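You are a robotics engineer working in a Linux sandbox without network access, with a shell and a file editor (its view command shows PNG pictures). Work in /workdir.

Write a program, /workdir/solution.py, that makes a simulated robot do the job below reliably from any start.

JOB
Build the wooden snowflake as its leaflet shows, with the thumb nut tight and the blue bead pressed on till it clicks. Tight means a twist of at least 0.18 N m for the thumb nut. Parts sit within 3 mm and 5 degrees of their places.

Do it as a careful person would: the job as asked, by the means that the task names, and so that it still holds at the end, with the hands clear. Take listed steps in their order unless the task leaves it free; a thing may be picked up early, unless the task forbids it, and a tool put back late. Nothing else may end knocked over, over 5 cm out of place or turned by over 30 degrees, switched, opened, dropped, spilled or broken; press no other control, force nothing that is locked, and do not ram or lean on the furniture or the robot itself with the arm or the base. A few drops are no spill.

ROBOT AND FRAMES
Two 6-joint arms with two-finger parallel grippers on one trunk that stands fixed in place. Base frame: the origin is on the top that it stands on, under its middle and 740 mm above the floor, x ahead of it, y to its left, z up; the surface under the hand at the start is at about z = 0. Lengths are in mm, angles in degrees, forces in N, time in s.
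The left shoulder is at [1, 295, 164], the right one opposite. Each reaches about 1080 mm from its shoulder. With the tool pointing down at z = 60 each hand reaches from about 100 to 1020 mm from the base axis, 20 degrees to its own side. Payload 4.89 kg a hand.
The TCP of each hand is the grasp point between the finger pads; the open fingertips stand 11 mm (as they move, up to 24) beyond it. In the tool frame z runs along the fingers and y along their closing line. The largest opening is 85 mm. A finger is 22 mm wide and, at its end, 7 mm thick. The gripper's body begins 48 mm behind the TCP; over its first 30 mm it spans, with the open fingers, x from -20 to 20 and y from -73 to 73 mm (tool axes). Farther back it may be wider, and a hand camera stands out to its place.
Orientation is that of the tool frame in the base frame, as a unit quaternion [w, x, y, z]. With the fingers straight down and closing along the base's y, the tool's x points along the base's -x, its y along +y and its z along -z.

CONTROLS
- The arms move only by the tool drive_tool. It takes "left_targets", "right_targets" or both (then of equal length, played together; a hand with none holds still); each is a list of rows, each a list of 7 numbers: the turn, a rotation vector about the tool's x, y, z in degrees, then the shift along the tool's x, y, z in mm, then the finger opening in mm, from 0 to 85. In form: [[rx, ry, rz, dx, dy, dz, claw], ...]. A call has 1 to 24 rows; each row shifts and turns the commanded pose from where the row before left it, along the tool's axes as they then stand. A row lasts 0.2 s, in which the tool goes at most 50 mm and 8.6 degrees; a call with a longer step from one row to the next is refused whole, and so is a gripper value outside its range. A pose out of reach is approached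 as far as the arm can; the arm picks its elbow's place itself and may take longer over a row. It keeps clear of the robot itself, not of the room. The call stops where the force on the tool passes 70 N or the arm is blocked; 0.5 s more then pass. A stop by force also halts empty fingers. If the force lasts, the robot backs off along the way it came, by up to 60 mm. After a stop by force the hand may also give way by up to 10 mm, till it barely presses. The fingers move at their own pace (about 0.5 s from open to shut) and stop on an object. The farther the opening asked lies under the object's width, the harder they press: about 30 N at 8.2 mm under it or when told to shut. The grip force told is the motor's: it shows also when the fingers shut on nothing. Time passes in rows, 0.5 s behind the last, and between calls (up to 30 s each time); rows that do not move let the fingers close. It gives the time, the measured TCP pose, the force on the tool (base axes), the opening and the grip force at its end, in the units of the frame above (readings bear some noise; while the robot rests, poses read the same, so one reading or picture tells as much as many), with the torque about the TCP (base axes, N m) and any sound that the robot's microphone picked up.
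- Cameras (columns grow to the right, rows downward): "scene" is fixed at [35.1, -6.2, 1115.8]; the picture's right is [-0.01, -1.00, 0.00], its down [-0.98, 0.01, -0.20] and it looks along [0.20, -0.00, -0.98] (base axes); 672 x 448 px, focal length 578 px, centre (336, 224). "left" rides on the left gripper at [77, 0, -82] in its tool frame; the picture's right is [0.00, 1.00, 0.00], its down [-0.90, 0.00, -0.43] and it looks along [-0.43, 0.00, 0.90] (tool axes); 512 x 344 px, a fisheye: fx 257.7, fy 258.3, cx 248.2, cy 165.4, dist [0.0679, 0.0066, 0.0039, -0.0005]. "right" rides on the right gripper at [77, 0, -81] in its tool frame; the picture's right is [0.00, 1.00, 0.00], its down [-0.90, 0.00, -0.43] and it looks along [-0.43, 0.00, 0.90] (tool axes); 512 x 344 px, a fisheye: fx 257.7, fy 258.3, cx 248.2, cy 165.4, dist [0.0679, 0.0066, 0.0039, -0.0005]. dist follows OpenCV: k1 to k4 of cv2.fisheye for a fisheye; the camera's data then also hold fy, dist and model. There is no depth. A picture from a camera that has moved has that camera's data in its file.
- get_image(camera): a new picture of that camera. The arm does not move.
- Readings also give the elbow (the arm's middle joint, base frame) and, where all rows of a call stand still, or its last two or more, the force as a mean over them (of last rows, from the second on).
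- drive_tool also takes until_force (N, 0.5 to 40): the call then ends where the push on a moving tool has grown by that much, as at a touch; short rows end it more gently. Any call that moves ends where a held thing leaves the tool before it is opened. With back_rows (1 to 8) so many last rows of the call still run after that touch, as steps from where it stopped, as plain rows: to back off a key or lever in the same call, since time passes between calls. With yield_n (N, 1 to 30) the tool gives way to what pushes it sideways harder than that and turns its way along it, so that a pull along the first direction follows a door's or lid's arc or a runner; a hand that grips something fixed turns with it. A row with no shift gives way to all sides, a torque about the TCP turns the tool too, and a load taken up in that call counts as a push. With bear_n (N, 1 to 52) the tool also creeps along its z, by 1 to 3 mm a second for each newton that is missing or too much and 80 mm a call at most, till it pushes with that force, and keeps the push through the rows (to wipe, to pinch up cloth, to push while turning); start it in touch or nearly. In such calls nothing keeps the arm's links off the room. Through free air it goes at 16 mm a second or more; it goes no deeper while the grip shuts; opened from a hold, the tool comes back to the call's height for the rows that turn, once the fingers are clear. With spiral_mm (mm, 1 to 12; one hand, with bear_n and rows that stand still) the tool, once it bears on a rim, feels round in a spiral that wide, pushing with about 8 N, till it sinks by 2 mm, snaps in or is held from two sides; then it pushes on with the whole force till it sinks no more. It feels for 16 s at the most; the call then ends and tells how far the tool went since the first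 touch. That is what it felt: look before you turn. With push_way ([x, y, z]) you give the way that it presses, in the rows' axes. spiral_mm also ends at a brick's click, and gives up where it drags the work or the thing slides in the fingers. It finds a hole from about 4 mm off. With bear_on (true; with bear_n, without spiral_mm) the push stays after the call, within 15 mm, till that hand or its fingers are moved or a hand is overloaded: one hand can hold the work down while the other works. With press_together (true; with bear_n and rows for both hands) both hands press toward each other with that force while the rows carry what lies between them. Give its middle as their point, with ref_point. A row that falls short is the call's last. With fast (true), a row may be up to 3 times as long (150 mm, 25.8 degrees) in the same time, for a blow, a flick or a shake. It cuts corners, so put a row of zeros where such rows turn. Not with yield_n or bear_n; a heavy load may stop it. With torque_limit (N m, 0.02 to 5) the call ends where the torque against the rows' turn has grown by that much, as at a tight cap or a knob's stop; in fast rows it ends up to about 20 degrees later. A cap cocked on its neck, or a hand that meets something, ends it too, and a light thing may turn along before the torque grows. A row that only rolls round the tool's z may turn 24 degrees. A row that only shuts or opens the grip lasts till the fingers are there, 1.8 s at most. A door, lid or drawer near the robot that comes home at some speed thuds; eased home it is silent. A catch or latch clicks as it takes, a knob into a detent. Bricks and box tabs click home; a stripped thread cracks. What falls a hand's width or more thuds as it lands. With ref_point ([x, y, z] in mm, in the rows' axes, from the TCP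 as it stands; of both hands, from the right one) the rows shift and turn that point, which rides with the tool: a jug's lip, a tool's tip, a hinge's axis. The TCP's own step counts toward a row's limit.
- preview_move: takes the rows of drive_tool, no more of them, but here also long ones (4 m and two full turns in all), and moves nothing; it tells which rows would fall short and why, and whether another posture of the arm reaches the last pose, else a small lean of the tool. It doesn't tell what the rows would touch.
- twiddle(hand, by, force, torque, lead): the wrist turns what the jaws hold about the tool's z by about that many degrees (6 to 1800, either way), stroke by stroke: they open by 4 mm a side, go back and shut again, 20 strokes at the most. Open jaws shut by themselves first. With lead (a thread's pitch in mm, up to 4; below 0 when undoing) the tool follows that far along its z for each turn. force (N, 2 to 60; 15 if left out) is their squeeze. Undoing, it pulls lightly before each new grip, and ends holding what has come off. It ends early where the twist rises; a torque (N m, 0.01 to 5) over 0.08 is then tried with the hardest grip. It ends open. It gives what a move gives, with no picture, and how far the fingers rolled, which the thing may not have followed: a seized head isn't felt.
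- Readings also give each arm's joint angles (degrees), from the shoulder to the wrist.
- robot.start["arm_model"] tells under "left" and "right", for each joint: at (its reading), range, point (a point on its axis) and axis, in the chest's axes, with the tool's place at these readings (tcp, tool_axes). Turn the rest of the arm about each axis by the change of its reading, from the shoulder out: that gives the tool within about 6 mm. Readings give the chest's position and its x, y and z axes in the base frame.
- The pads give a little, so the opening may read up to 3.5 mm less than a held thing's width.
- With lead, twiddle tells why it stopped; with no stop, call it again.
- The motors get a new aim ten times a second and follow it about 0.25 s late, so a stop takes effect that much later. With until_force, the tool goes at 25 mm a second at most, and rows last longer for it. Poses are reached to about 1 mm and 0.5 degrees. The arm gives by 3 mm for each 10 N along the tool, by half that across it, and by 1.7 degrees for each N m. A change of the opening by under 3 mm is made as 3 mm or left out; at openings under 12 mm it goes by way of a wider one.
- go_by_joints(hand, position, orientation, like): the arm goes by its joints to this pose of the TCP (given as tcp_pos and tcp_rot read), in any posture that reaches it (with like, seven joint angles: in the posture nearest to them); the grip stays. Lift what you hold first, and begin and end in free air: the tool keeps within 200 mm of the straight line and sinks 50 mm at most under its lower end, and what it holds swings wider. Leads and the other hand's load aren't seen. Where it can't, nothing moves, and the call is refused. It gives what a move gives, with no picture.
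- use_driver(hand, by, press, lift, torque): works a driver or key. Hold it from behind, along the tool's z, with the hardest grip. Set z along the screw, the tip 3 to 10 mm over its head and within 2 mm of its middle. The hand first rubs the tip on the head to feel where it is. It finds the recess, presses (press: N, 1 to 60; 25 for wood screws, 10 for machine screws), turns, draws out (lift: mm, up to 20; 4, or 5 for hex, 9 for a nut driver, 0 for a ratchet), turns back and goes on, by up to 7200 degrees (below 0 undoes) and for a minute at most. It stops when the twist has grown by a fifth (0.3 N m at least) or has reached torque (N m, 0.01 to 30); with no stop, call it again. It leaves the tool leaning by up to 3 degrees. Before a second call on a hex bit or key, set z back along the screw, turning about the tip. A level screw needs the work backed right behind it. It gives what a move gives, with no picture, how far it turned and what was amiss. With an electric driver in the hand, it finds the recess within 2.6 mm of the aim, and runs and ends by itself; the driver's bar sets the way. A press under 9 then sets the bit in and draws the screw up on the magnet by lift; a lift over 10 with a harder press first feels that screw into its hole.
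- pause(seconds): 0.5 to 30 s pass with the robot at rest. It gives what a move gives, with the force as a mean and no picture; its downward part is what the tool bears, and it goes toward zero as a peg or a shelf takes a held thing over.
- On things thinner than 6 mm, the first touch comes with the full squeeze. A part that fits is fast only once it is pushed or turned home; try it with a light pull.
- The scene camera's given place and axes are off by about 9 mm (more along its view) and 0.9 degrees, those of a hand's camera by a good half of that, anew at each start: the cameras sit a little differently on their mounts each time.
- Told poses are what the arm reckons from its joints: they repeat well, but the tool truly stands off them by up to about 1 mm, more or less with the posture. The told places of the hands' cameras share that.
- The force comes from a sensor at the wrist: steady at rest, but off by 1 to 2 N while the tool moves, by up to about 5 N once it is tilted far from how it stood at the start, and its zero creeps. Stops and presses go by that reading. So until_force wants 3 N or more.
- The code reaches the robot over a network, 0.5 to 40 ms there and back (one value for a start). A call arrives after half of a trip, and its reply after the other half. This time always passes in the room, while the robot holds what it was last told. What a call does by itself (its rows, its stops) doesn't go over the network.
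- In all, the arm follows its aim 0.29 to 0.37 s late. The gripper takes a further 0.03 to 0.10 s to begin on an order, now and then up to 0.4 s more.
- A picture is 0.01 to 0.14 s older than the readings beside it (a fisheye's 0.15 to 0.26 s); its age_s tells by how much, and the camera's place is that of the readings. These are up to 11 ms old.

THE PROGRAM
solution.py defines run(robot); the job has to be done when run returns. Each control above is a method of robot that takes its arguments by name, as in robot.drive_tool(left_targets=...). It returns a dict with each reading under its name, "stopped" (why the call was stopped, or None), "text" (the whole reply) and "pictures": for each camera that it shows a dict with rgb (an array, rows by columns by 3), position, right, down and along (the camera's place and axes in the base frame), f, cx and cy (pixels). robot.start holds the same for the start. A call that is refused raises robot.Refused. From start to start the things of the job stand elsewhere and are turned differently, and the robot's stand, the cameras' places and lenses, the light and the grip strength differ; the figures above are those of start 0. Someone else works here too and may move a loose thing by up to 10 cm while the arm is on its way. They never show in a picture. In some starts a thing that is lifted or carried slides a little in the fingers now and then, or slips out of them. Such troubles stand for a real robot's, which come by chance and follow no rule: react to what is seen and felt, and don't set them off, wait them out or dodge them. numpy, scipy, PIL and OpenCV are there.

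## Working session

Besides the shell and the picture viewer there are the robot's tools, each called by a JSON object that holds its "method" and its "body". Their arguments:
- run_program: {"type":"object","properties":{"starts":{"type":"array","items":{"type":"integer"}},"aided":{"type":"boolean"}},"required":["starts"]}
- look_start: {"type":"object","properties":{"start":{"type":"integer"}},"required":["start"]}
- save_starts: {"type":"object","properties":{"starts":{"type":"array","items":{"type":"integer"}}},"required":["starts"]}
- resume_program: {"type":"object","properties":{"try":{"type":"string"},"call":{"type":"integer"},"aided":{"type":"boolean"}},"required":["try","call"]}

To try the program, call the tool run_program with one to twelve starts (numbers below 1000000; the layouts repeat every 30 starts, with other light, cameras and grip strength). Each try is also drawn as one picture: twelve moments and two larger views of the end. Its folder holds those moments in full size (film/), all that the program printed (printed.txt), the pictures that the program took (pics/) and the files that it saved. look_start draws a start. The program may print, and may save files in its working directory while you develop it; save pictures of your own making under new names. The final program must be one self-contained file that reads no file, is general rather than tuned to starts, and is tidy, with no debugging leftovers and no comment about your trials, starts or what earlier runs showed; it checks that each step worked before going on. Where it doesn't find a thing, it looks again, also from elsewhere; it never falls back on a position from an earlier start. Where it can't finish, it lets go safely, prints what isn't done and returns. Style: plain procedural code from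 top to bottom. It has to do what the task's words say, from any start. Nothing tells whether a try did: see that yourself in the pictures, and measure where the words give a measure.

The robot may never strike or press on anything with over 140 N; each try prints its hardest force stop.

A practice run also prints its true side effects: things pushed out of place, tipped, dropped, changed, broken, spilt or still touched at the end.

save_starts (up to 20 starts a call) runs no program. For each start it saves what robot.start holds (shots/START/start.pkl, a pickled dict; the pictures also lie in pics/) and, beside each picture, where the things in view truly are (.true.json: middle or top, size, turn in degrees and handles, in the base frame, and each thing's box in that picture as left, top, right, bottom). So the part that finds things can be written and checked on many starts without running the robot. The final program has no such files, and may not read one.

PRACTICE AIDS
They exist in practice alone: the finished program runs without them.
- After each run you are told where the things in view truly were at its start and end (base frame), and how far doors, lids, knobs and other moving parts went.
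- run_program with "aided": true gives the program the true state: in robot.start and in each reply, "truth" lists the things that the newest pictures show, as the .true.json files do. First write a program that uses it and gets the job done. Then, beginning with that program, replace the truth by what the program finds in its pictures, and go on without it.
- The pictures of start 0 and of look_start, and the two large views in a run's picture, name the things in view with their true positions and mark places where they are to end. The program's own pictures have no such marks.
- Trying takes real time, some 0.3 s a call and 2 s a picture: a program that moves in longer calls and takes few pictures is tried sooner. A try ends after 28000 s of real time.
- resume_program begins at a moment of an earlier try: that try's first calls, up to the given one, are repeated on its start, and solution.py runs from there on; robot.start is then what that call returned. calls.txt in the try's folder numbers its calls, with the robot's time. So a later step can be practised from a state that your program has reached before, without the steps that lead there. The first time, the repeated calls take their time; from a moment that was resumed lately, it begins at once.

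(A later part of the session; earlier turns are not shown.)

```bash
cd /workdir; ls; wc -l src/*.py; cat src/p4*.py
```

```text
__pycache__
dev
mk.sh
pics
runs
shots
solution.py
src
src_019
src_021
src_025
start0
truth_list.py
  195 src/p1.py
  286 src/p2.py
  201 src/p3.py
  422 src/p4.py
  143 src/p5.py
  410 src/p6.py
  244 src/p7.py
   65 src/p8.py
 1966 total
# ---------------------------------------------------------------- moving

CARRY = 30.0    # how far above the table a part is carried


def reading(hand, name):
    return np.array(state["reply"][f"{hand}_{name}"], float)


def measured(hand):
    return reading(hand, "tcp_pos"), Rotation.from_quat(np.roll(reading(hand, "tcp_rot"), -1)).as_matrix()


def opening(hand):
    return min(float(reading(hand, "gripper_width")), 85.0)


def pause(seconds=0.5):
    state["reply"] = state["robot"].pause(seconds=seconds)


def between(start, end, step, degrees):
    """Poses on the straight way from start to end, no more than this step and this turn apart."""
    offset, rotation = end[0] - start[0], turn_between(start[1], end[1])
    count = int(max(np.linalg.norm(offset) / step, np.linalg.norm(rotation) / degrees)) + 1
    return [(start[0] + s * offset, start[1] @ turn(s * rotation)) for s in np.arange(1, count + 1) / count]


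def row(start, end, width):
    return np.r_[turn_between(start[1], end[1]), (end[0] - start[0]) @ start[1], width].tolist()


def drive(hand, poses, width=None, **options):
    """Takes the hand through these poses, a row for each, and tells whether it got to the last."""
    if width is not None:
        state["width"][hand] = float(np.clip(width, 0, 85))
    rows, last = [], state["aim"][hand]
    for goal in poses:
        rotation = turn_between(last[1], goal[1])
        most = 8.5 if np.abs(rotation[:2]).max() > 1e-3 else 23
        for pose in between(last, goal, 49, most):
            rows.append(row(last, pose, state["width"][hand]))
            last = pose
    for first in range(0, len(rows), 24):
        reply = state["reply"] = state["robot"].drive_tool(**{f"{hand}_targets": rows[first:first + 24]}, **options)
        state["clicked"] |= bool(re.search("heard:.*(click|snap)", reply["text"]))
        state["caution"] += 7 * ("would meet" in reply["text"])
        if reply["stopped"] or "out of reach" in reply["text"]:
            state["aim"][hand] = measured(hand)
            return False
    state["aim"][hand] = last
    return True


def glide(hand, pose, width=None, step=40.0, **options):
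    """A straight move."""
    return drive(hand, between(state["aim"][hand], pose, step, 8), width, **options)


def shift(hand, offset, width=None, **options):
    position, axes = state["aim"][hand]
    return glide(hand, (position + offset, axes), width, **options)


def set_fingers(hand, width):
    return shift(hand, 0 * UP, width)


def lower_to(hand, height, force):
    """Goes straight down to this height; tells whether it got there without being resisted."""
    return shift(hand, (height - measured(hand)[0][2]) * UP, step=3.0, until_force=force)


def settle(hand, pose, width=None, tolerance=0.8):
    """A straight move, trimmed by the hand's readings."""
    arrived = glide(hand, pose, width)
    for _ in range(3):
        if not arrived:
            raise Setback("the hand was stopped short")
        position, axes = measured(hand)
        offset, rotation = pose[0] - position, turn_between(axes, pose[1])
        if np.abs(offset).max() < tolerance and np.abs(rotation).max() < 0.6:
            return
        arrived = glide(hand, (state["aim"][hand][0] + offset, state["aim"][hand][1] @ turn(rotation)))


def as_config(hand, pose):
    """A pose as position, lean and wrist roll, scaled alike; straight lines in these never wind the wrist up."""
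    position, axes = pose
    swing = np.cross(axes[:, 2], UP)
    swing *= np.degrees(np.arccos(np.clip(-axes[2, 2], -1, 1))) / (np.linalg.norm(swing) + 1e-12)
    yaw = bearing(-turn(-swing) @ axes[:, 0])
    roll = wrist_roll(hand, position, axes)
    roll += wrap(SIDE[hand] * (bearing(wrist_frame(hand, position, -UP)[1]) - yaw) - roll)
    return np.array([*position, *(4 * turn(-yaw * UP) @ swing)[:2], 2 * roll])


def as_poses(hand, configs):
    positions = configs[..., :3]
    yaw = bearing(wrist_frame(hand, positions, -UP)[1]) - SIDE[hand] * configs[..., 5] / 2
    return positions, turn(yaw[..., None] * UP) @ turn(point(configs[..., 3:5]) / 4) * [-1, 1, -1]


def allowed(hand, position, axes, width):
    """Asks the robot whether it would bring the hand down to this pose."""
    ends = [as_config(hand, pose) for pose in (state["aim"][hand], (position + 40 * UP, axes))]
    poses = [state["aim"][hand], *zip(*as_poses(hand, np.linspace(*ends, 8)[1:])), (position, axes)]
    rows = [row(a, b, width) for a, b in zip(poses, poses[1:])]
    return not re.search(r"short: row [\d, ]*[78]", state["robot"].preview_move(**{f"{hand}_targets": rows})["text"])


def load_balls(hand):
    """What the hand holds, as balls in the tool's frame."""
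    held = state["held"]
    if not held or held["hand"] != hand:
        return NOTHING
    flat = discs(held["kind"], (0, 0, 0))
    if len(flat) == 1 and flat[0, 2] > 20:
        flat = np.c_[circle(flat[0, 2] - 12, 10), np.full(10, 14)]
    return np.c_[(point(flat, 6) - held["position"]) @ held["axes"], flat[:, 2]]


def travel_room(hand, configs, width):
    """The margins on a way through the air: wider to the room's things, and also above the parts and the stud."""
    positions, axes = as_poses(hand, configs)
    load = load_balls(hand)
    fingers = arm_shape(hand, positions, axes, width)[3]
    low = np.concatenate([fingers, on_tool(positions, axes, load)], -2)
    studs = np.array([[*hub["pose"][:2], 42, 16] for hub in things("hub")]).reshape(-1, 4)
    return np.c_[margins(hand, positions, axes, width, state["aim"][other(hand)], load) - [12, 0, 0, 0, 0],
                 low[..., 2].min(-1) - CARRY - 1, gap(low, studs)]


def way_costs(nodes):
    """The cost of each straight way between these configs. A load is best kept low, and over bare mat."""
    lengths = np.linalg.norm(nodes[:, None] - nodes, axis=-1)
    if not state["held"]:
        return lengths + 20
    over = on_map(painted(footprints(), 25), np.linspace(nodes[:, None, :2], nodes[None, :, :2], 24)).mean(0)
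    return lengths + 20 + 4 * np.abs(nodes[:, None, 2] - nodes[:, 2]) + 3 * over * apart(nodes[:, None], nodes)


def plan(hand, goal, width):
    """The corners of a free way to the goal. It may begin and end in a tight spot, but not linger there."""
    ends = np.array([as_config(hand, state["aim"][hand]), as_config(hand, goal)])
    tight = np.minimum(travel_room(hand, ends, width), 0) - 1.5

    def free(a, b):
        line = np.linspace(a, b, int(np.linalg.norm(b - a) / 10) + 2)
        least = tight + 0.12 * np.linalg.norm(line[:, None] - ends, axis=-1)[..., None]
        return np.all(travel_room(hand, line, width) >= np.minimum(least.min(1), -1.5))

    if free(*ends) and way_costs(ends)[0, 1] < np.linalg.norm(ends[1] - ends[0]) + 150:
        return ends
    rng = state["random"]
    for spread in (90, 220, 50):
        vias = ends[0] + np.clip(rng.uniform(-0.2, 1.2, (300, 1)), 0, 1) * (ends[1] - ends[0])
        scale = spread * rng.uniform(0.2, 1.5, (300, 1))
        vias += scale * rng.normal(size=vias.shape) * [1, 1, 0, 0.2, 0.2, 0.4]
        vias[:, 2] += rng.exponential(scale[:, 0]) * (rng.random(300) < 0.6)
        nodes = np.vstack([ends, vias[travel_room(hand, vias, width).min(1) > 2][:130]])
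        cost, checked = way_costs(nodes), set()
        while len(checked) < 900:
            before = dijkstra(cost, indices=1, return_predecessors=True)[1]
            way = [0]
            while way[-1] > 1 or len(way) == 1:
                way.append(before[way[-1]])
            if way[-1] < 0:
                break
            for a, b in zip(way, way[1:]):
                if (a, b) not in checked:
                    checked |= {(a, b), (b, a)}
                    if not free(nodes[a], nodes[b]):
                        cost[a, b] = cost[b, a] = 0
                        break
            else:
                return nodes[way]
    raise Setback(f"no free way for the {hand} hand")


def follow(hand, goal, width):
    """Drives a planned way, slower with a load or where it is narrow, halting at each corner so as not to cut it."""
    widest = opening(hand) if width is None else max(opening(hand), width)
    corners, poses = plan(hand, goal, widest), []
    for a, b in zip(corners, corners[1:]):
        line = np.linspace(a, b, 61)
        positions, axes = as_poses(hand, line)
        rows = np.maximum(np.linalg.norm(np.diff(positions, axis=0), axis=1) / (24 if state["held"] else 45),
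                          np.linalg.norm(turn_between(axes[:-1], axes[1:]), axis=1) / 8)
        rows = np.r_[0, np.cumsum(rows * np.where(travel_room(hand, line[1:], widest)[:, 0] < 12, 2, 1) + 1e-6)]
        shares = np.interp(np.linspace(0, rows[-1], int(rows[-1]) + 2)[1:], rows, np.linspace(0, 1, 61))
        poses += poses[-1:] + list(zip(*as_poses(hand, a + shares[:, None] * (b - a))))
    if not drive(hand, poses, width):
        reason = state["reply"]["stopped"] or "out of reach"
        state["knocks"] += "passed its limit" in reason
        raise Setback("the part slipped out" if "left the tool" in reason else f"the {hand} hand was stopped: {reason}")
    position, axes = measured(hand)
    if np.abs(position - goal[0]).max() > 1.2 or np.abs(turn_between(axes, goal[1])).max() > 0.7:
        state["aim"][hand] = position, axes


def park(hand):
    if np.linalg.norm(state["aim"][hand][0] - state["parking"][hand][0]) > 15:
        follow(hand, state["parking"][hand], None)


def back_off(hand):
    """Draws a hand that is close to a shoulder or the mast a little way out."""
    position, axes = state["aim"][hand]
    post = min((shoulder("left"), shoulder("right"), MAST[0]), key=lambda post: apart(post, position))
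    offset = 35 * unit(point(position) - point(post))
    if apart(post, position) < 300 and margins(hand, position + offset, axes, opening(hand))[0] > -5:
        shift(hand, offset)


def travel(hand, goal, width=None):
    """Takes the hand through the air to the goal, with the other hand parked."""
    park(other(hand))
    follow(hand, goal, width)


def effort(hand, positions, axes):
    """A rough cost of getting the hand to these poses."""
    position, now = state["aim"][hand]
    rolling = np.abs(wrist_roll(hand, positions, axes) - wrist_roll(hand, position, now))
    swapping = np.linalg.norm(state["aim"][other(hand)][0] - state["parking"][other(hand)][0]) > 15
    return np.maximum(np.linalg.norm(positions - position, axis=-1) / 4, 1.2 * rolling) + 200 * swapping


def nearest_hand(place):
    """The hand to look at this place with: the nearer one, and now and then the other if there are setbacks."""
    hand = min(HANDS, key=lambda hand: apart(state["aim"][hand][0], place))
    return other(hand) if state["tries"] % 3 == 2 else hand


# ---------------------------------------------------------------- keeping track of the parts

def things(*kinds):
    return [thing for thing in state["things"] if thing["kind"] in kinds]


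def hub_pose():
    return things("hub")[0]["pose"]


def footprint(thing):
    arms = state["filled"] if thing["kind"] == "hub" else ()
    return np.vstack([discs(thing["kind"], thing["pose"])]
                     + [discs(pocket_kind(k), pocket_pose(thing["pose"], k)) for k in arms])


def footprints(but=None):
    return np.vstack([NOWHERE] + [footprint(thing) for thing in state["things"] if thing is not but])


def forget(thing, reach=150):
    """Strikes a part from the list; its surroundings are then worth a look. What is built is only marked."""
    if thing["kind"] == "hub" and state["filled"]:
        state["astray"] = True
        return
    state["things"] = [t for t in state["things"] if t is not thing]
    state["wanted"][apart(MAP, thing["pose"]) < reach] = 6.0
    state["lost"], state["looks"] = {**state["lost"], thing["kind"]: point(thing["pose"])}, 0


def look(hand):
    pause()
    picture = state["robot"].get_image(camera=hand)["pictures"][hand]
    view = make_view(picture, measured(hand), opening(hand), state["mount"][hand], state["colour"][hand])
    return {**view, "hand": hand}


def observe(view):
    """Brings the map and the list of loose parts up to date; returns the parts seen."""
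    pixels, distance = project(view, MAP), np.linalg.norm(MAP - view["position"], axis=-1)
    clear = sample(view, "clear", pixels) > 0.99
    mat = clear & (sample(view, "sure mat", pixels) > 0.9)
    close = clear & (distance < min(2 * view["position"][2], 520))
    close[close] = in_sight(view["position"], MAP[close], view["hand"], view["pose"])
    state["mat"] |= mat & (distance < 800)
    state["seen"] |= close

    for thing in state["things"]:
        along = point(discs(thing["kind"], thing["pose"]), FACE[thing["kind"]])
        spots = project(view, along[:, None] + point(circle(4, 4)))
        bare = sample(view, "mat", spots) * sample(view, "clear", spots)
        if bare.mean() > 0.7 and np.linalg.norm(along[0] - view["position"]) < 1.3 * thing["distance"] + 150:
            forget(thing)

    built = things("hub") if state["filled"] else []
    kinds = [kind for kind in COUNT if state["loose"][kind]]
    seen = detect(view, kinds, np.vstack([NOWHERE] + [footprint(hub) for hub in built]))
    for new in seen:
        state["remote"] = np.minimum(state["remote"], apart(MAP, new["pose"]))
        state["explained"] |= painted(footprint(new), 20)
        rivals = [t for t in state["things"] if gap(footprint(t), footprint(new)) < -3
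                  or (t["kind"] == new["kind"] and apart(t["pose"], new["pose"]) < 25)]
        if not any(t["kind"] == new["kind"] and t["distance"] < 0.7 * new["distance"]
                   and apart(t["pose"], new["pose"]) < 5 for t in rivals):
            state["things"] = [t for t in state["things"] if not any(t is r for r in rivals)] + [new]

    state["wanted"][close & ndimage.binary_erosion(clear, iterations=14)] *= 0.2
    state["wanted"][close & ndimage.binary_erosion(mat, iterations=2)] = 0
    update_room()
    return seen


def viewing_pose(hand, target, axes, distance, aside=0.0):
    """The pose with these axes from which the camera has the target well in view."""
    sight = unit(np.array([-0.32, aside, 1.0]))
    return target - axes @ state["camera"][hand][0] - np.asarray(distance)[..., None] * (axes @ sight), axes


def next_viewpoint():
    """The hand and pose that show the most of what is still worth a look."""
    cells, wanted = MAP[::3, ::3].reshape(-1, 3), state["wanted"][::3, ::3].ravel().copy()
    fixed = np.vstack([MAST[:1], pedestal("left")[:1], pedestal("right")[:1]])[:, [0, 1, 3]]
    wanted *= ~on_map(painted(np.vstack([footprints(), fixed]), 10), cells)
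    wanted *= np.where(room_gap(np.c_[cells, np.zeros(len(cells))]) > 0, 1, 0.15)
    wanted *= (cells[:, 0] < state["room"]["back"] + 20) & (cells[:, 1] > state["room"]["right"] - 20)
    islands = ndimage.binary_closing(state["mat"], iterations=6) & ~state["mat"]
    wanted = (wanted + 1e-4) * (np.exp(-(state["remote"] / 230) ** 2) * (1 + 30 * islands))[::3, ::3].ravel()
    rng, options = state["random"], []
    cells = cells[rng.choice(len(cells), 400, p=wanted / wanted.sum())]
    for hand in HANDS:
        axes = tool_down(rng.uniform(0, 360, 400), rng.uniform(0, 30, 400), rng.uniform(0, 360, 400))
        positions, _ = viewing_pose(hand, cells, axes, rng.uniform(220, 400, 400))
        handy = (positions > [150, -np.inf, 120]).all(1) & (SIDE[hand] * positions[:, 1] < 120)
        good = np.flatnonzero(handy & (clearance(hand, positions, axes) > 20))[:120]
        for i, cost in zip(good, effort(hand, positions[good], axes[good])):
            place = positions[i] + axes[i] @ state["camera"][hand][0]
            local = (cells - place) @ axes[i] @ state["camera"][hand][1]
            shown = (np.abs(local[:, 0]) < 1.05 * local[:, 2]) & (np.abs(local[:, 1] / local[:, 2] + 0.2) < 0.36)
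            shown &= np.linalg.norm(local, axis=1) < min(1.8 * place[2], 480)
            shown &= in_sight(place, cells, hand, (positions[i], axes[i]))
            options.append((shown.sum() / (350 + cost), hand, (positions[i], axes[i])))
    if not options:
        raise Setback("no place to look from")
    return max(options, key=lambda option: option[0])[1:]


def missing(*kinds):
    return [kind for kind in kinds if len(things(kind)) < state["loose"][kind]]


def look_around():
    hand, pose = next_viewpoint()
    travel(hand, pose, 85)
    state["views"] = state["views"][-11:] + [look(hand)]
    observe(state["views"][-1])


def search(*kinds):
    """Looks around till every loose part of these kinds is on the list."""
    for _ in range(16):
        if not missing(*kinds):
            return
        look_around()
    state["wanted"] += 0.5
    raise Setback("not found: " + ", ".join(missing(*kinds)))


def view_of(hand, target, distance, roll=None, aside=0.0):
    """A picture of the target from as upright a pose as can be had, near this roll of the wrist if given."""
    yaw, lean, way = (a.ravel() for a in np.meshgrid(np.arange(0, 360, 15.0), (0, 15, 30), np.arange(0, 360, 45.0)))
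    positions, axes = viewing_pose(hand, target, tool_down(yaw, lean, way), distance, aside)
    cost = effort(hand, positions, axes) if roll is None else 3 * np.abs(wrist_roll(hand, positions, axes) - roll)
    good = np.flatnonzero(clearance(hand, positions, axes) > 8)
    park(other(hand))
    for i in good[np.argsort((cost + 10 * lean + state["random"].uniform(0, 60 * state["tries"], len(cost)))[good])]:
        place = positions[i] + axes[i] @ state["camera"][hand][0]
        if in_sight(place, target + point(circle(50, 6)), hand, (positions[i], axes[i])).all():
            travel(hand, (positions[i], axes[i]), 85)
            return look(hand)
    raise Setback(f"the {hand} hand cannot look there")


def calibrate(hand):
    """Finds how the hand's camera truly sits, from views of the hub from all sides."""
    search("hub")
    rolls = np.linspace(-140, 140, 5) * (-1 if wrist_roll(hand, *state["aim"][hand]) > 0 else 1)
    points, normals = CONTOUR["hub"]
    sightings = []
    for roll, distance, aside in zip(rolls, (240, 170, 240, 170, 190), (0.3, -0.3, -0.3, 0.3, 0)):
        view = view_of(hand, point(hub_pose(), 12), distance, roll, aside)
        hubs = detect(view, ["hub"], NOWHERE)
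        if hubs:
            things("hub")[0]["pose"] = hubs[0]["pose"]
            state["views"].append(view)
            full = fit_outline(view, "hub", hubs[0]["pose"], slack=8, reaches=(6, 5, 3, 2, 1.5))[0]
            sightings.append((view, *find_edges(view, "light", points, normals, full, 1.5), full[2]))
    if len(sightings) < 4:
        forget(things("hub")[0])
        raise Setback("the hub was not where it had been")

    def misfit(q):
        errors = [q[:6] / [8, 8, 8, 1, 1, 1], q[10:] / 0.02]
        for (view, edges, across, _, usable, yaw), stray in zip(sightings, q[10:].reshape(-1, 3)):
            aim(view, q[:6])
            hub = posed(points, [q[6], q[7], yaw + wrap(q[8] - yaw, 45), FACE["hub"], 0, 0]) + stray
            errors.append((((edges - project(view, hub)) * across).sum(1) - q[9])[usable])
        return np.concatenate(errors)

    first = np.r_[state["mount"][hand], hub_pose(), 0.25, np.zeros(3 * len(sightings))]
    result = least_squares(misfit, least_squares(misfit, first).x, loss="soft_l1", f_scale=0.3)
    if np.percentile(np.abs(result.fun), 85) > 0.6 or np.abs(result.x[10:]).max() > 1.2:
        raise Setback("the views of the hub do not agree")
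    state["mount"][hand] = result.x[:6]
    things("hub")[0]["pose"] = result.x[6:9]


def survey():
    """Reads the pictures so far anew, with the cameras calibrated."""
    state.update({name: np.zeros(MAP.shape[:2], bool) for name in ("mat", "seen", "explained")})
    state["wanted"], state["things"] = np.ones(MAP.shape[:2]), []
    state["remote"] = apart(MAP, measured("left")[0] / 2 + measured("right")[0] / 2)
    for view in state["first views"] + state["views"]:
        aim(view, state["mount"][view["hand"]])
        observe(view)
    choose_parking()
```

```bash
cd /workdir; cat src/p5*.py; cat src/p6*.py
```

```text
# ---------------------------------------------------------------- choosing grips and places

# Where a part may be taken: along its axis, how wide it is there, how high the fingertips stay,
# and the turns of the tool against the part. The first of each kind, unturned, is the one to fit it with.
GRIPS = {
    "hub": [(0, 6, 28, range(0, 360, 20))],
    "long": [(-5.8, 35.5, 1.5, (0, 180)), (46, 24.5, 1.5, (0, 180)), (-44, 10, 1.5, (0, 180)),
             (47, 24.5, 1.5, (25, 155, 205, 335))],
    "short": [(30, 19.5, 2.0, (0, 180)), (0, 15.6, 1.5, (0, 180)), (-28, 9, 1.5, (0, 180)),
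              (0, 74.7, 1.5, (90, 270)), (30, 19.5, 1.5, (25, 155, 205, 335))],
    "cover": [(0, 34, 6.0, range(0, 360, 20))],
    "nut": [(0, 27.5, 2.5, range(0, 360, 20))],
    "bead": [(0, 18, 1.5, range(0, 360, 20))],
}
LEANS = (0, -15, 15, -30, 30, 40, 50)    # of the wrist away from the camera's side
SQUEEZE = 9.0
HOVER = 30.0    # how far outside its pocket an arm is held to be measured


def grip_choices(kind, upright):
    """Grips as tool poses in the part's own frame, with the opening to come in with and a cost."""
    choices = []
    for number, (along, width, floor, turns) in enumerate(GRIPS[kind]):
        sideways = (0, -14, 14) if kind in ARMS and width < 17 else (0,)
        for twist, lean, tilt, play in itertools.product(turns, LEANS, sideways, (14, 8)):
            fitting = lean == tilt == 0 and (SYMMETRY[kind] != 360 or number == twist == 0)
            if (upright and not fitting) or width + play > 85:
                continue
            axes = tool_down(twist) @ turn([0, lean, 0]) @ turn([tilt, 0, 0])
            drop = np.abs(axes[2]) @ [11, (width + play) / 2 + 7 * bool(tilt), 0]
            tips = np.array([along, 0, floor + drop]) + point(axes[:, 0]) * lean / 5.5
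            choices.append({"position": tips - fingertip(width) * axes[:, 2], "axes": axes, "width": width,
                            "open": width + play, "along": along, "twist": twist, "lean": lean, "tilt": tilt,
                            "cost": abs(lean) * 4 + abs(tilt) * 25 + 40 * number + 60 * (play < 10)})
    return choices


def rolling_grips():
    """Grips on both ends of a short arm, each with the stance to let go in after rolling it onto its next side."""
    ends = [grip for grip in grip_choices("short", False) if grip["width"] > 70 and grip["lean"] in (-30, 50)]
    return [{**grip, "release": {"position": end["position"], "axes": end["axes"]},
             "spin": np.sign(end["lean"]) * grip["axes"][:, 1]}
            for grip, end in itertools.permutations(ends, 2) if grip["twist"] == end["twist"]]


def raised_grips(arm):
    """Grips on an arm that lies on top of other parts, with the fingertips just above those."""
    grips = []
    for grip in grip_choices(arm["kind"], False):
        fingers = finger_discs(*grip_pose(grip, arm["pose"]), grip["open"])
        beneath = max([FACE[t["kind"]] for t in state["things"] if gap(fingers, footprint(t)) < 2], default=0)
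        top = np.interp(grip["along"] / LENGTH[arm["kind"]], (-0.5, 0.5), arm["tops"])
        rise = max(top - 12, beneath)
        if grip["twist"] % 180 == grip["tilt"] == 0 and abs(grip["lean"]) < 20 and top - rise > 5.5:
            grips.append({**grip, "position": grip["position"] + rise * UP, "cost": grip["cost"] + 40 * (rise - top)})
    return grips


def grip_pose(grip, pose):
    """The hand's pose for a grip on a part at this pose, or at many."""
    pose = np.asarray(pose, float)
    spin = turn(pose[..., 2:3] * UP)
    return point(pose) + spin @ grip["position"], spin @ grip["axes"]


def finger_discs(position, axes, width):
    """Where the fingers' pads and backs come down, as far up as they can meet a part."""
    finger = [*itertools.product((-7.5, 0, 7.5), [4], (0, 14)), *itertools.product((-3, 3), [9], (6, 14))]
    balls = np.array([(x, side * (width / 2 + y), fingertip(width) - z, 4.5) for side in (-1, 1) for x, y, z in finger])
    return on_tool(position, axes, balls)[..., [0, 1, 3]]


def approach_room(hand, position, axes, width, others):
    """The least room left while the open hand comes down to these poses among the discs of other parts."""
    room = np.minimum(*(margins(hand, position + rise * UP, axes, width) for rise in (0, 40)))
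    room = (room + state["leeway"] * np.array([0.25, 1, 1, 1, 0.3])).min(-1)
    return np.minimum(room, gap(finger_discs(position, axes, width), others) - 1.5)


def best_grips(thing, hands, grips, others=None):
    """Which of these grips can be had on the part, among the discs of others; cheapest first: cost, hand, grip."""
    if not grips:
        return []
    stacked = {key: np.array([grip[key] for grip in grips]) for key in ("position", "axes", "open")}
    spin = turn(thing["pose"][2] * UP)
    positions, axes = point(thing["pose"]) + stacked["position"] @ spin.T, spin @ stacked["axes"]
    others, options = np.vstack([footprints(thing) if others is None else others, state["snags"]]), []
    for hand, width in itertools.product(hands, set(stacked["open"])):
        chosen = np.flatnonzero(stacked["open"] == width)
        room = approach_room(hand, positions[chosen], axes[chosen], width, others)
        costs = effort(hand, positions[chosen], axes[chosen]) + 15 * np.maximum(8 + state["leeway"] - room, 0)
        options += [(cost + grips[i]["cost"] + state["random"].uniform(0, 60 * state["tries"]), hand, grips[i])
                    for i, free, cost in zip(chosen, room, costs) if free > 0]
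    options = sorted(options, key=lambda option: option[0])[:40]
    return [(cost, hand, grip) for cost, hand, grip in options
            if not state["leeway"] or allowed(hand, *grip_pose(grip, thing["pose"]), grip["open"])]


def served(hand, hubs):
    """For the hub at each of these poses, which pockets the hand can fill."""
    answers = []
    for pocket in range(16):
        grip = grip_choices(pocket_kind(pocket), True)[0]
        seat, hover = (grip_pose(grip, pocket_pose(hubs, pocket, out)) for out in (0, HOVER))
        answers.append(np.minimum(clearance(hand, *seat, grip["open"]),
                                  clearance(hand, hover[0] + CARRY * UP, hover[1], grip["open"])) > 2)
    return np.stack(answers, -1)


def choose_site():
    """Where to build: where the hub lies if there is room and both hands reach, else the handiest such place."""
    hub = things("hub")[0]
    places = grid(np.arange(200, 430, 25.0), np.arange(-450, 451, 25.0), 0).reshape(-1, 3) + hub["pose"][2] * UP
    places = np.vstack([hub["pose"], places])
    rim = point(places, 0)[:, None] + point(circle(FLAKE_RADIUS, 24), 6)
    rim = np.concatenate([rim, 0 * rim[..., :1]], -1)
    free = np.minimum(room_gap(rim).min(-1), gap(rim, np.vstack([MAST, pedestal("left"), pedestal("right")])))
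    left, right = (served(hand, places) for hand in HANDS)
    crowd = sum(gap(np.c_[places[:, :2], np.full(len(places), FLAKE_RADIUS + 10)][:, None], footprint(t)) < 0
                for t in state["things"] if t is not hub)
    cost = (20 * np.maximum(12 - free, 0) + 100 * (~(left | right)).sum(1) + crowd + apart(places, hub["pose"]) / 200
            + np.maximum(14 - left.sum(1), 0) + np.maximum(14 - right.sum(1), 0))
    cost += (~on_map(state["mat"] | state["explained"], rim)).sum(1)
    cost[0] -= 3
    return places[np.argmin(cost)]


def spare_places(thing, hands, site):
    """Free poses for a part, off the building site, where one of these hands can take it to fit it; best first."""
    kind, rng = thing["kind"], state["random"]
    cells = MAP[state["mat"] & (MAP[..., 0] > 60) & (apart(MAP, site) < 560)]
    poses = cells[rng.integers(len(cells), size=4000)] + rng.uniform(0, 360, (4000, 1)) * UP
    flat = discs(kind, poses)
    bare = on_map(ndimage.distance_transform_edt(state["mat"]) * CELL, flat)
    free = np.minimum((bare - flat[..., 2]).min(-1) + 5, gap(flat, np.vstack([footprints(), [[*site[:2], FLAKE_RADIUS]]])))
    poses, free = poses[free > 20][:700], free[free > 20][:700]
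    grip = grip_choices(kind, True)[0]
    room = np.max([clearance(hand, *grip_pose(grip, poses), 85.0) for hand in hands], 0)
    cost = apart(poses, thing["pose"]) + apart(poses, site) / 2 + 6 * np.maximum(45 - np.minimum(free, room), 0)
    cost += np.abs(wrap(poses[:, 2] - thing["pose"][2])) / 2
    return poses[room > 10][np.argsort(cost[room > 10])]


# ---------------------------------------------------------------- taking and putting down

def holding(hand, width):
    return abs(opening(hand) - width + 0.8) < 3.2 and reading(hand, "gripper_force") > 6


def held_pose():
    """The held part's pose and its height above the table, from the hand's readings."""
    held = state["held"]
    position, axes = measured(held["hand"])
    yaw = bearing((axes @ held["axes"].T)[:, 0])
    origin = position - turn(yaw * UP) @ held["position"]
    return np.array([*origin[:2], yaw]), origin[2]


def note_grip(pose, height):
    """Records how the hand stands to the held part, which is at this pose and height."""
    held, back = state["held"], turn(-pose[2] * UP)
    position, axes = measured(held["hand"])
    held["position"], held["axes"] = back @ (position - point(pose, height)), back @ axes


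def carrying_pose(pose, height):
    position, axes = grip_pose(state["held"], pose)
    return position + height * UP, axes


def pick(hand, thing, grip, height=0.0):
    """From straight above, grips a part whose lowest end is at this height, and lifts it."""
    kind = thing["kind"]
    position, axes = grip_pose(grip, thing["pose"])
    settle(hand, (position + CARRY * UP, axes), grip["open"])
    snags = np.vstack([state["snags"], finger_discs(position, axes, grip["open"])])
    if not lower_to(hand, position[2], 9):
        state["snags"] = snags
        raise Setback(f"the fingers met something beside the {kind} part")
    if abs(measured(hand)[0][2] - position[2]) > 0.7:
        shift(hand, (position[2] - measured(hand)[0][2]) * UP)
    set_fingers(hand, grip["width"] - SQUEEZE)
    if not holding(hand, grip["width"]):
        set_fingers(hand, grip["open"])
        state["snags"] = snags
        raise Setback(f"the fingers missed the {kind} part")

    state["things"] = [t for t in state["things"] if t is not thing]
    state["held"] = {**grip, "hand": hand, "kind": kind}
    position, axes = measured(hand)
    closing = unit(point(axes[:, 1]))
    tips = position + fingertip(grip["width"]) * axes[:, 2]
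    gripped = point(thing["pose"]) + grip["along"] * heading(thing["pose"][2])
    note_grip(thing["pose"] + closing * (closing @ (tips - gripped)), height)
    if not shift(hand, CARRY * UP, step=15) or not holding(hand, grip["width"]):
        raise Setback(f"the {kind} part slipped out")


def take(hand, thing, grip):
    """Has a close look at a part on the list, then picks it up."""
    kind, target = thing["kind"], point(thing["pose"], FACE[thing["kind"]])
    position, axes = grip_pose(grip, thing["pose"])
    width = max(grip["open"], 65)
    stances = [viewing_pose(hand, target, axes, 180)[0], position + 60 * UP, position + 110 * UP]
    stances = [p for p in stances if p[2] > position[2] + 35 and clearance(hand, p, axes, width) > 0]
    if stances:
        travel(hand, (stances[0], axes), width)
    seen = observe(look(hand)) if stances else []
    direct = any(t["kind"] == kind and apart(t["pose"], target) < 12 for t in seen)
    seen = seen if direct else observe(view_of(hand, target, 220))
    seen = [t for t in seen if t["kind"] == kind and apart(t["pose"], target) < 12]
    if not seen:
        forget(thing)
        raise Setback(f"the {kind} part is not where it was")
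    pose, period = seen[0]["pose"].copy(), SYMMETRY[kind]
    pose[2] = thing["pose"][2] + (wrap(pose[2] - thing["pose"][2], period) if period else 0)
    thing = min(things(kind), key=lambda t: apart(t["pose"], pose))
    thing["pose"] = pose
    position, axes = grip_pose(grip, pose)
    if approach_room(hand, position, axes, grip["open"], footprints(thing)) < -1:
        raise Setback(f"no room for this grip on the {kind} part")
    if not direct:
        travel(hand, (position + CARRY * UP, axes), grip["open"])
    pick(hand, thing, grip)


def let_go(width=None):
    """Opens the fingers and draws the hand up."""
    held, state["held"] = state["held"], None
    set_fingers(held["hand"], width or held["open"])
    shift(held["hand"], 42 * UP)


def put_down(pose):
    held = state["held"]
    travel(held["hand"], carrying_pose(pose, CARRY))
    if not holding(held["hand"], held["width"]):
        raise Setback(f"the {held['kind']} part slipped out")
    lower_to(held["hand"], carrying_pose(pose, 0.3)[0][2], 8)
    state["things"].append({"kind": held["kind"], "pose": held_pose()[0], "distance": 400})
    let_go()


def first_fit(hand, grip, poses):
    """The first of these poses at which the hand can put a part down with this grip."""
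    room = approach_room(hand, *grip_pose(grip, poses), grip["open"], footprints())
    return poses[np.argmax(room > 5)] if np.any(room > 5) else None


def move_aside(thing, hands, site):
    """Moves a part to a free place where one of these hands can take it well; tells whether there was a way."""
    places = spare_places(thing, hands, site)
    for _, hand, grip in best_grips(thing, HANDS, grip_choices(thing["kind"], False)):
        if first_fit(hand, grip, places) is not None:
            take(hand, thing, grip)
            put_aside(hands, site)
            return True
    return False


def put_aside(hands, site):
    held = state["held"]
    place = first_fit(held["hand"], held, spare_places({**held, "pose": held_pose()[0]}, hands, site))
    if place is None:
        raise Setback(f"no free place for the {held['kind']} part")
    put_down(place)


def recover():
    """After a setback: sets down what is still held, notes what was lost, and gets the hands into free air."""
    held = state["held"]
    for hand in HANDS:
        if not held and reading(hand, "gripper_force") > 6:
            set_fingers(hand, opening(hand) + 8)
        rise = 25 + CARRY - measured(hand)[0][2] + (0 if held and held["hand"] == hand else 15)
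        if things("hub") and apart(measured(hand)[0], hub_pose()) < 25:
            rise = 32 + STUD_TOP + 10 - measured(hand)[0][2]
        if rise > 3:
            shift(hand, rise * UP, step=15)
        if state["caution"]:
            back_off(hand)
    if held and holding(held["hand"], held["width"]):
        put_aside(HANDS, state["site"])
    elif held:
        forget({**held, "pose": held_pose()[0]})
        let_go()
    for hand in HANDS if state["leeway"] else ():
        park(hand)


def attempt(step, *arguments):
    """Repeats a step till it reports that it is done, recovering from setbacks."""
    state.update({"tries": 0, "caution": 0, "leeway": 0, "snags": NOWHERE})
    troubled = False
    for _ in range(120):
        try:
            if troubled:
                recover()
            troubled = False
            if step(*arguments) is not False:
                return
        except Setback as setback:
            state["tries"], troubled = state["tries"] + 1, True
            if isinstance(setback, OutOfReach):
                state.update({"leeway": min(state["leeway"] + 8, 32), "snags": NOWHERE})
            print(f"{step.__name__}: {setback}")
            if state["tries"] >= 12 or state["knocks"] >= 3:
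                break
    raise Setback(f"{step.__name__} does not succeed")


# ---------------------------------------------------------------- parts that have fallen badly

def lift_off(arm):
    """Takes an arm that lies face up on or among other parts to the open mat."""
    posts = [[*t["pose"][:2], 22] for t in things("hub", "cover")]
    options = best_grips(arm, HANDS, raised_grips(arm), np.reshape(posts, (-1, 3)))
    if not options:
        raise OutOfReach(f"the fallen {arm['kind']} arm cannot be gripped")
    _, hand, grip = options[0]
    position, axes = grip_pose(grip, arm["pose"])
    travel(hand, (position + CARRY * UP, axes), grip["open"])
    pick(hand, arm, grip, max(arm["tops"].min() - 12, 0))
    put_aside(HANDS, state["site"])


def roll_over(arm):
    """Rolls a short arm onto its next side, on in the way it was last rolled, or else takes it to more open ground."""
    spin = turn(arm["pose"][2] * UP)
    rolling = [grip for grip in rolling_grips() if spin @ grip["spin"] @ state["rolled"] >= 0]
    plain = [grip for grip in grip_choices("short", False) if grip["along"] == grip["tilt"] == 0]
    options = best_grips(arm, HANDS, rolling) or best_grips(arm, HANDS, plain)
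    if not options:
        raise OutOfReach("the fallen short arm cannot be gripped")
    _, hand, grip = options[0]
    position, axes = grip_pose(grip, arm["pose"])
    travel(hand, (position + CARRY * UP, axes), grip["open"])
    pick(hand, arm, grip)
    state["held"].update(grip.get("release", {}))
    put_aside(HANDS, state["site"])
    state["rolled"] = turn(state["things"][-1]["pose"][2] * UP) @ grip.get("spin", 0 * UP)
    forget(state["things"][-1])


def rescue(kind):
    """Looks from two sides at where an arm was lost, and puts it right if it is there but lies badly."""
    place = state["lost"][kind] + point(state["random"].normal(0, min(8 * state["looks"], 60), 2))
    hand = nearest_hand(place)
    rolls = np.array([1, -1]) * np.copysign(90, wrist_roll(hand, *state["aim"][hand]))
    views = []
    for roll in rolls:
        views.append(view_of(hand, place, 230, roll))
        observe(views[-1])
        if not missing(kind):
            return
    known = [t["pose"] for t in things(kind)]
    known += [pocket_pose(hub_pose(), k) for k in state["filled"]]
    if np.linalg.norm(views[0]["position"] - views[1]["position"]) > 60:
        for arm in detect_faces(views, kind, place):
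            if arm["tops"].mean() > 17 or all(apart(arm["pose"], pose) > 8 for pose in known):
                return lift_off(arm)
    for pose in detect_bars(views, place, footprints()) if kind == "short" else ():
        return roll_over({"kind": kind, "pose": pose})


def gather():
    """Does one thing towards having all loose parts on the list and face up; tells whether that is so now."""
    wanting = missing(*COUNT)
    if not wanting:
        state.update({"lost": {}, "looks": 0, "rolled": 0 * UP})
        return True
    state["looks"] += 1
    if state["looks"] % 16 == 0:
        state["wanted"] += 0.5
        raise Setback("not found: " + ", ".join(wanting))
    fallen = [kind for kind in wanting if kind in ARMS and kind in state["lost"]]
    if fallen and state["looks"] % 3 == 1:
        rescue(fallen[state["looks"] % len(fallen)])
    else:
        look_around()
    return False


# ---------------------------------------------------------------- the building site

def clear_site():
    """Does one thing towards having the hub on the site with nothing else around; tells whether that is so now."""
    if state["astray"]:
        find_flake(nearest_hand(hub_pose()))
    if not gather():
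        return False
    hub = things("hub")[0]
    if state["filled"] or apart(hub["pose"], state["site"]) < 12:
        state["site"] = hub["pose"]
    site = state["site"]
    ground = np.array([[*site[:2], FLAKE_RADIUS + 8]])
    if len(state["filled"]) == 16:
        return True
    crowd = [t for t in state["things"] if t is not hub and gap(footprint(t), ground) < 0]
    if crowd:
        if not any(move_aside(thing, HANDS, site) for thing in crowd):
            raise OutOfReach("the site cannot be cleared")
        return False
    if site is hub["pose"]:
        return True
    for _, hand, grip in best_grips(hub, HANDS, grip_choices("hub", True)):
        if clearance(hand, *grip_pose(grip, site), grip["open"]) > 5:
            take(hand, hub, grip)
            put_down(site)
            return False
    raise OutOfReach("the hub cannot be moved")


def uncovered(view, kind, pose, cover):
    """Which contour points of a part lie clear of an outline in the picture."""
    pixels = project(view, posed(CONTOUR[kind][0], [*pose, FACE[kind], 0, 0]))
    return np.array([cover is None or cv2.pointPolygonTest(cover, tuple(p), True) < -6 for p in pixels])


def track_hub(view, cover=None):
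    """Measures the hub anew, roughly by its arms, then by its rim and its empty pockets.

    cover is the outline, in the picture, of something that hides a part of it.
    """
    hub = things("hub")[0]
    pose, reaches = hub["pose"], (7, 5, 3, 2, 1.5)
    if len(state["filled"]) > 8:
        keep = np.isin(POCKET_OF, list(state["filled"])) & uncovered(view, "flake", pose, cover)
        pose, reaches = fit_outline(view, "flake", pose, keep=keep, reaches=(8, 7, 5, 4))[0][:3], (3, 2, 1.5)
    keep = uncovered(view, "hub", pose, cover)
    for pocket in state["filled"]:
        local = CONTOUR["hub"][0] @ turn(22.5 * pocket * UP)
        keep &= (local[:, 0] < 0) | (np.abs(local[:, 1]) > (7.5 if pocket % 2 else 9.5))
    full, visible, fitting = fit_outline(view, "hub", pose, keep=keep, reaches=reaches)
    state["astray"] = visible * keep.sum() < 20 or fitting < 0.7
    if state["astray"]:
        raise Setback("the hub is not where it was")
    hub["pose"] = full[:3] if len(state["filled"]) < 14 else np.r_[full[:2], pose[2]]


def find_flake(hand, roll=None):
    """Looks from above for the hub with what is fitted to it, wherever it may have been pushed."""
    hub = things("hub")[0]
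    view = view_of(hand, point(hub["pose"], 12), 270 + 15 * state["tries"], roll)
    outlines = [OUTLINE["hub"]] + [laid(OUTLINE[pocket_kind(k)], pocket_pose(0 * UP, k, PLAY)) for k in state["filled"]]
    found = match(view, "hub", hub["pose"] - 300, hub["pose"] + 300, 2.0, outlines)
    if not len(found):
        raise Setback("the snowflake is not in view")
    pose = found[0]
    alike = [k for k in range(0, 16, 2) if {(pocket + k) % 16 for pocket in state["filled"]} == state["filled"]]
    pose[2] = hub["pose"][2] + wrap(pose[2] - hub["pose"][2], 360 / len(alike))
    hub["pose"] = pose
    track_hub(view)
    observe(view)
    return view


# ---------------------------------------------------------------- the arms of the snowflake

TENON = {"long": -45.0, "short": -28.0}    # the tenon's middle along the arm
TOUCH = 10.0    # an arm held this high has its tenon on the hub's face


def measure_held(view):
    """Fits the held arm in the picture; returns its full pose, or None if it has shifted badly."""
    held = state["held"]
    pose, height = held_pose()
    along = CONTOUR[held["kind"]][0][:, 0]
    keep = (along < held["position"][0] - 8) & (along > along.min() + 0.2)    # the tenon's end blurs into its side
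    fits = [fit_outline(view, held["kind"], pose, height + 12, 1.5, keep, (*wide, 4, 2.5, 1.5, 1.5))
            for wide in ((), (8, 6))]
    full, visible, fitting = max(fits, key=lambda fit: fit[2])
    good = visible > 0.5 and fitting > 0.7 and abs(full[3] - 12 - height) < 2.5 and np.abs(full[4:]).max() < 3
    return full if good else None


def line_up(hand, pose):
    """Trims the hand's pose till the held arm's tenon stands over its place in this pose."""
    along, across = heading(pose[2]), heading(pose[2] + 90)
    tenon = TENON[state["held"]["kind"]]
    lever = state["held"]["position"][0] - tenon
    for _ in range(6):
        now = held_pose()[0]
        error = point(pose) + tenon * along - point(now) - tenon * heading(now[2])
        twist = wrap(pose[2] - now[2])
        position, axes = state["aim"][hand]
        if abs(error @ along) > 0.9 or abs(error @ across) > 0.65 or abs(twist) > 0.9:
            glide(hand, (position + point(pose) - point(now), turn(twist * UP) @ axes))
        elif abs(error @ across) > 0.22:
            glide(hand, (position, turn(-np.degrees(error @ across / lever) * UP) @ axes))
        else:
            return


def seat_arm(hand, pocket):
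    """Lowers the held arm into the pocket and lets go once the picture shows it lying level."""
    kind = pocket_kind(pocket)
    travel(hand, carrying_pose(pocket_pose(hub_pose(), pocket, HOVER), CARRY))
    view = look(hand)
    full = measure_held(view)
    if full is None:
        raise Setback("the arm has shifted in the fingers")
    note_grip(full[:3], held_pose()[1])
    shape = project(view, posed(point(OUTLINE[kind]), full))
    track_hub(view, shape.astype(np.float32))
    observe(view)
    place = pocket_pose(hub_pose(), pocket, PLAY)
    if gap(discs(kind, place), footprints(things("hub")[0])) < 3:
        raise Setback("something lies in the arm's place")

    glide(hand, carrying_pose(place, TOUCH + 3.5))
    line_up(hand, place)
    lower_to(hand, carrying_pose(place, 0.3)[0][2], 6)
    view = look(hand)
    pose, height = held_pose()
    keep = outside_hub(kind) & (CONTOUR[kind][0][:, 0] < state["held"]["position"][0] - 8)
    full, visible, fitting = fit_outline(view, kind, pose, height + 12, keep=keep, reaches=(4, 2.5, 1.5))
    strayed = (point(full) - point(pose)) @ turn(pose[2] * UP)
    if height > 2.5 or fitting < 0.7 or np.any(np.abs(strayed) > [2.2, 1.2, 1]):
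        raise Setback("the arm did not drop into its pocket")
    out = (point(pose) - point(place)) @ heading(place[2]) + strayed[0] / 2 + PLAY
    shift(hand, -max(out - 0.1, 0) * heading(place[2]))
    state["filled"].add(pocket)
    state["loose"][kind] -= 1
    state["loose"]["hub"] = 0
    let_go(state["held"]["width"] + (12 if kind == "long" else 5))


def fit_arm(kind):
    """Does one thing towards fitting one more arm of this kind; tells whether it is fitted now."""
    if not clear_site():
        return False
    hub = hub_pose()
    empty = [k for k in range(16) if pocket_kind(k) == kind and k not in state["filled"]]
    reach = {hand: served(hand, hub) for hand in HANDS}
    hands = [hand for hand in HANDS if reach[hand][empty].any()]
    options = []
    for thing in things(kind):
        for (cost, hand, grip), pocket in itertools.product(best_grips(thing, hands, grip_choices(kind, True)), empty):
            if reach[hand][pocket]:
                start, end = grip_pose(grip, thing["pose"]), grip_pose(grip, pocket_pose(hub, pocket))
                cost += max(apart(start[0], end[0]) / 4, 1.2 * abs(wrist_roll(hand, *start) - wrist_roll(hand, *end)))
                options.append((cost - 150 * (not reach[other(hand)][pocket]), hand, thing, grip, pocket))
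    if not options:
        if not hands or not any(move_aside(thing, hands, hub) for thing in things(kind)):
            raise OutOfReach(f"no {kind} arm can be reached")
        return False
    _, hand, thing, grip, pocket = min(options, key=lambda option: option[0])
    take(hand, thing, grip)
    seat_arm(hand, pocket)
    return True
```

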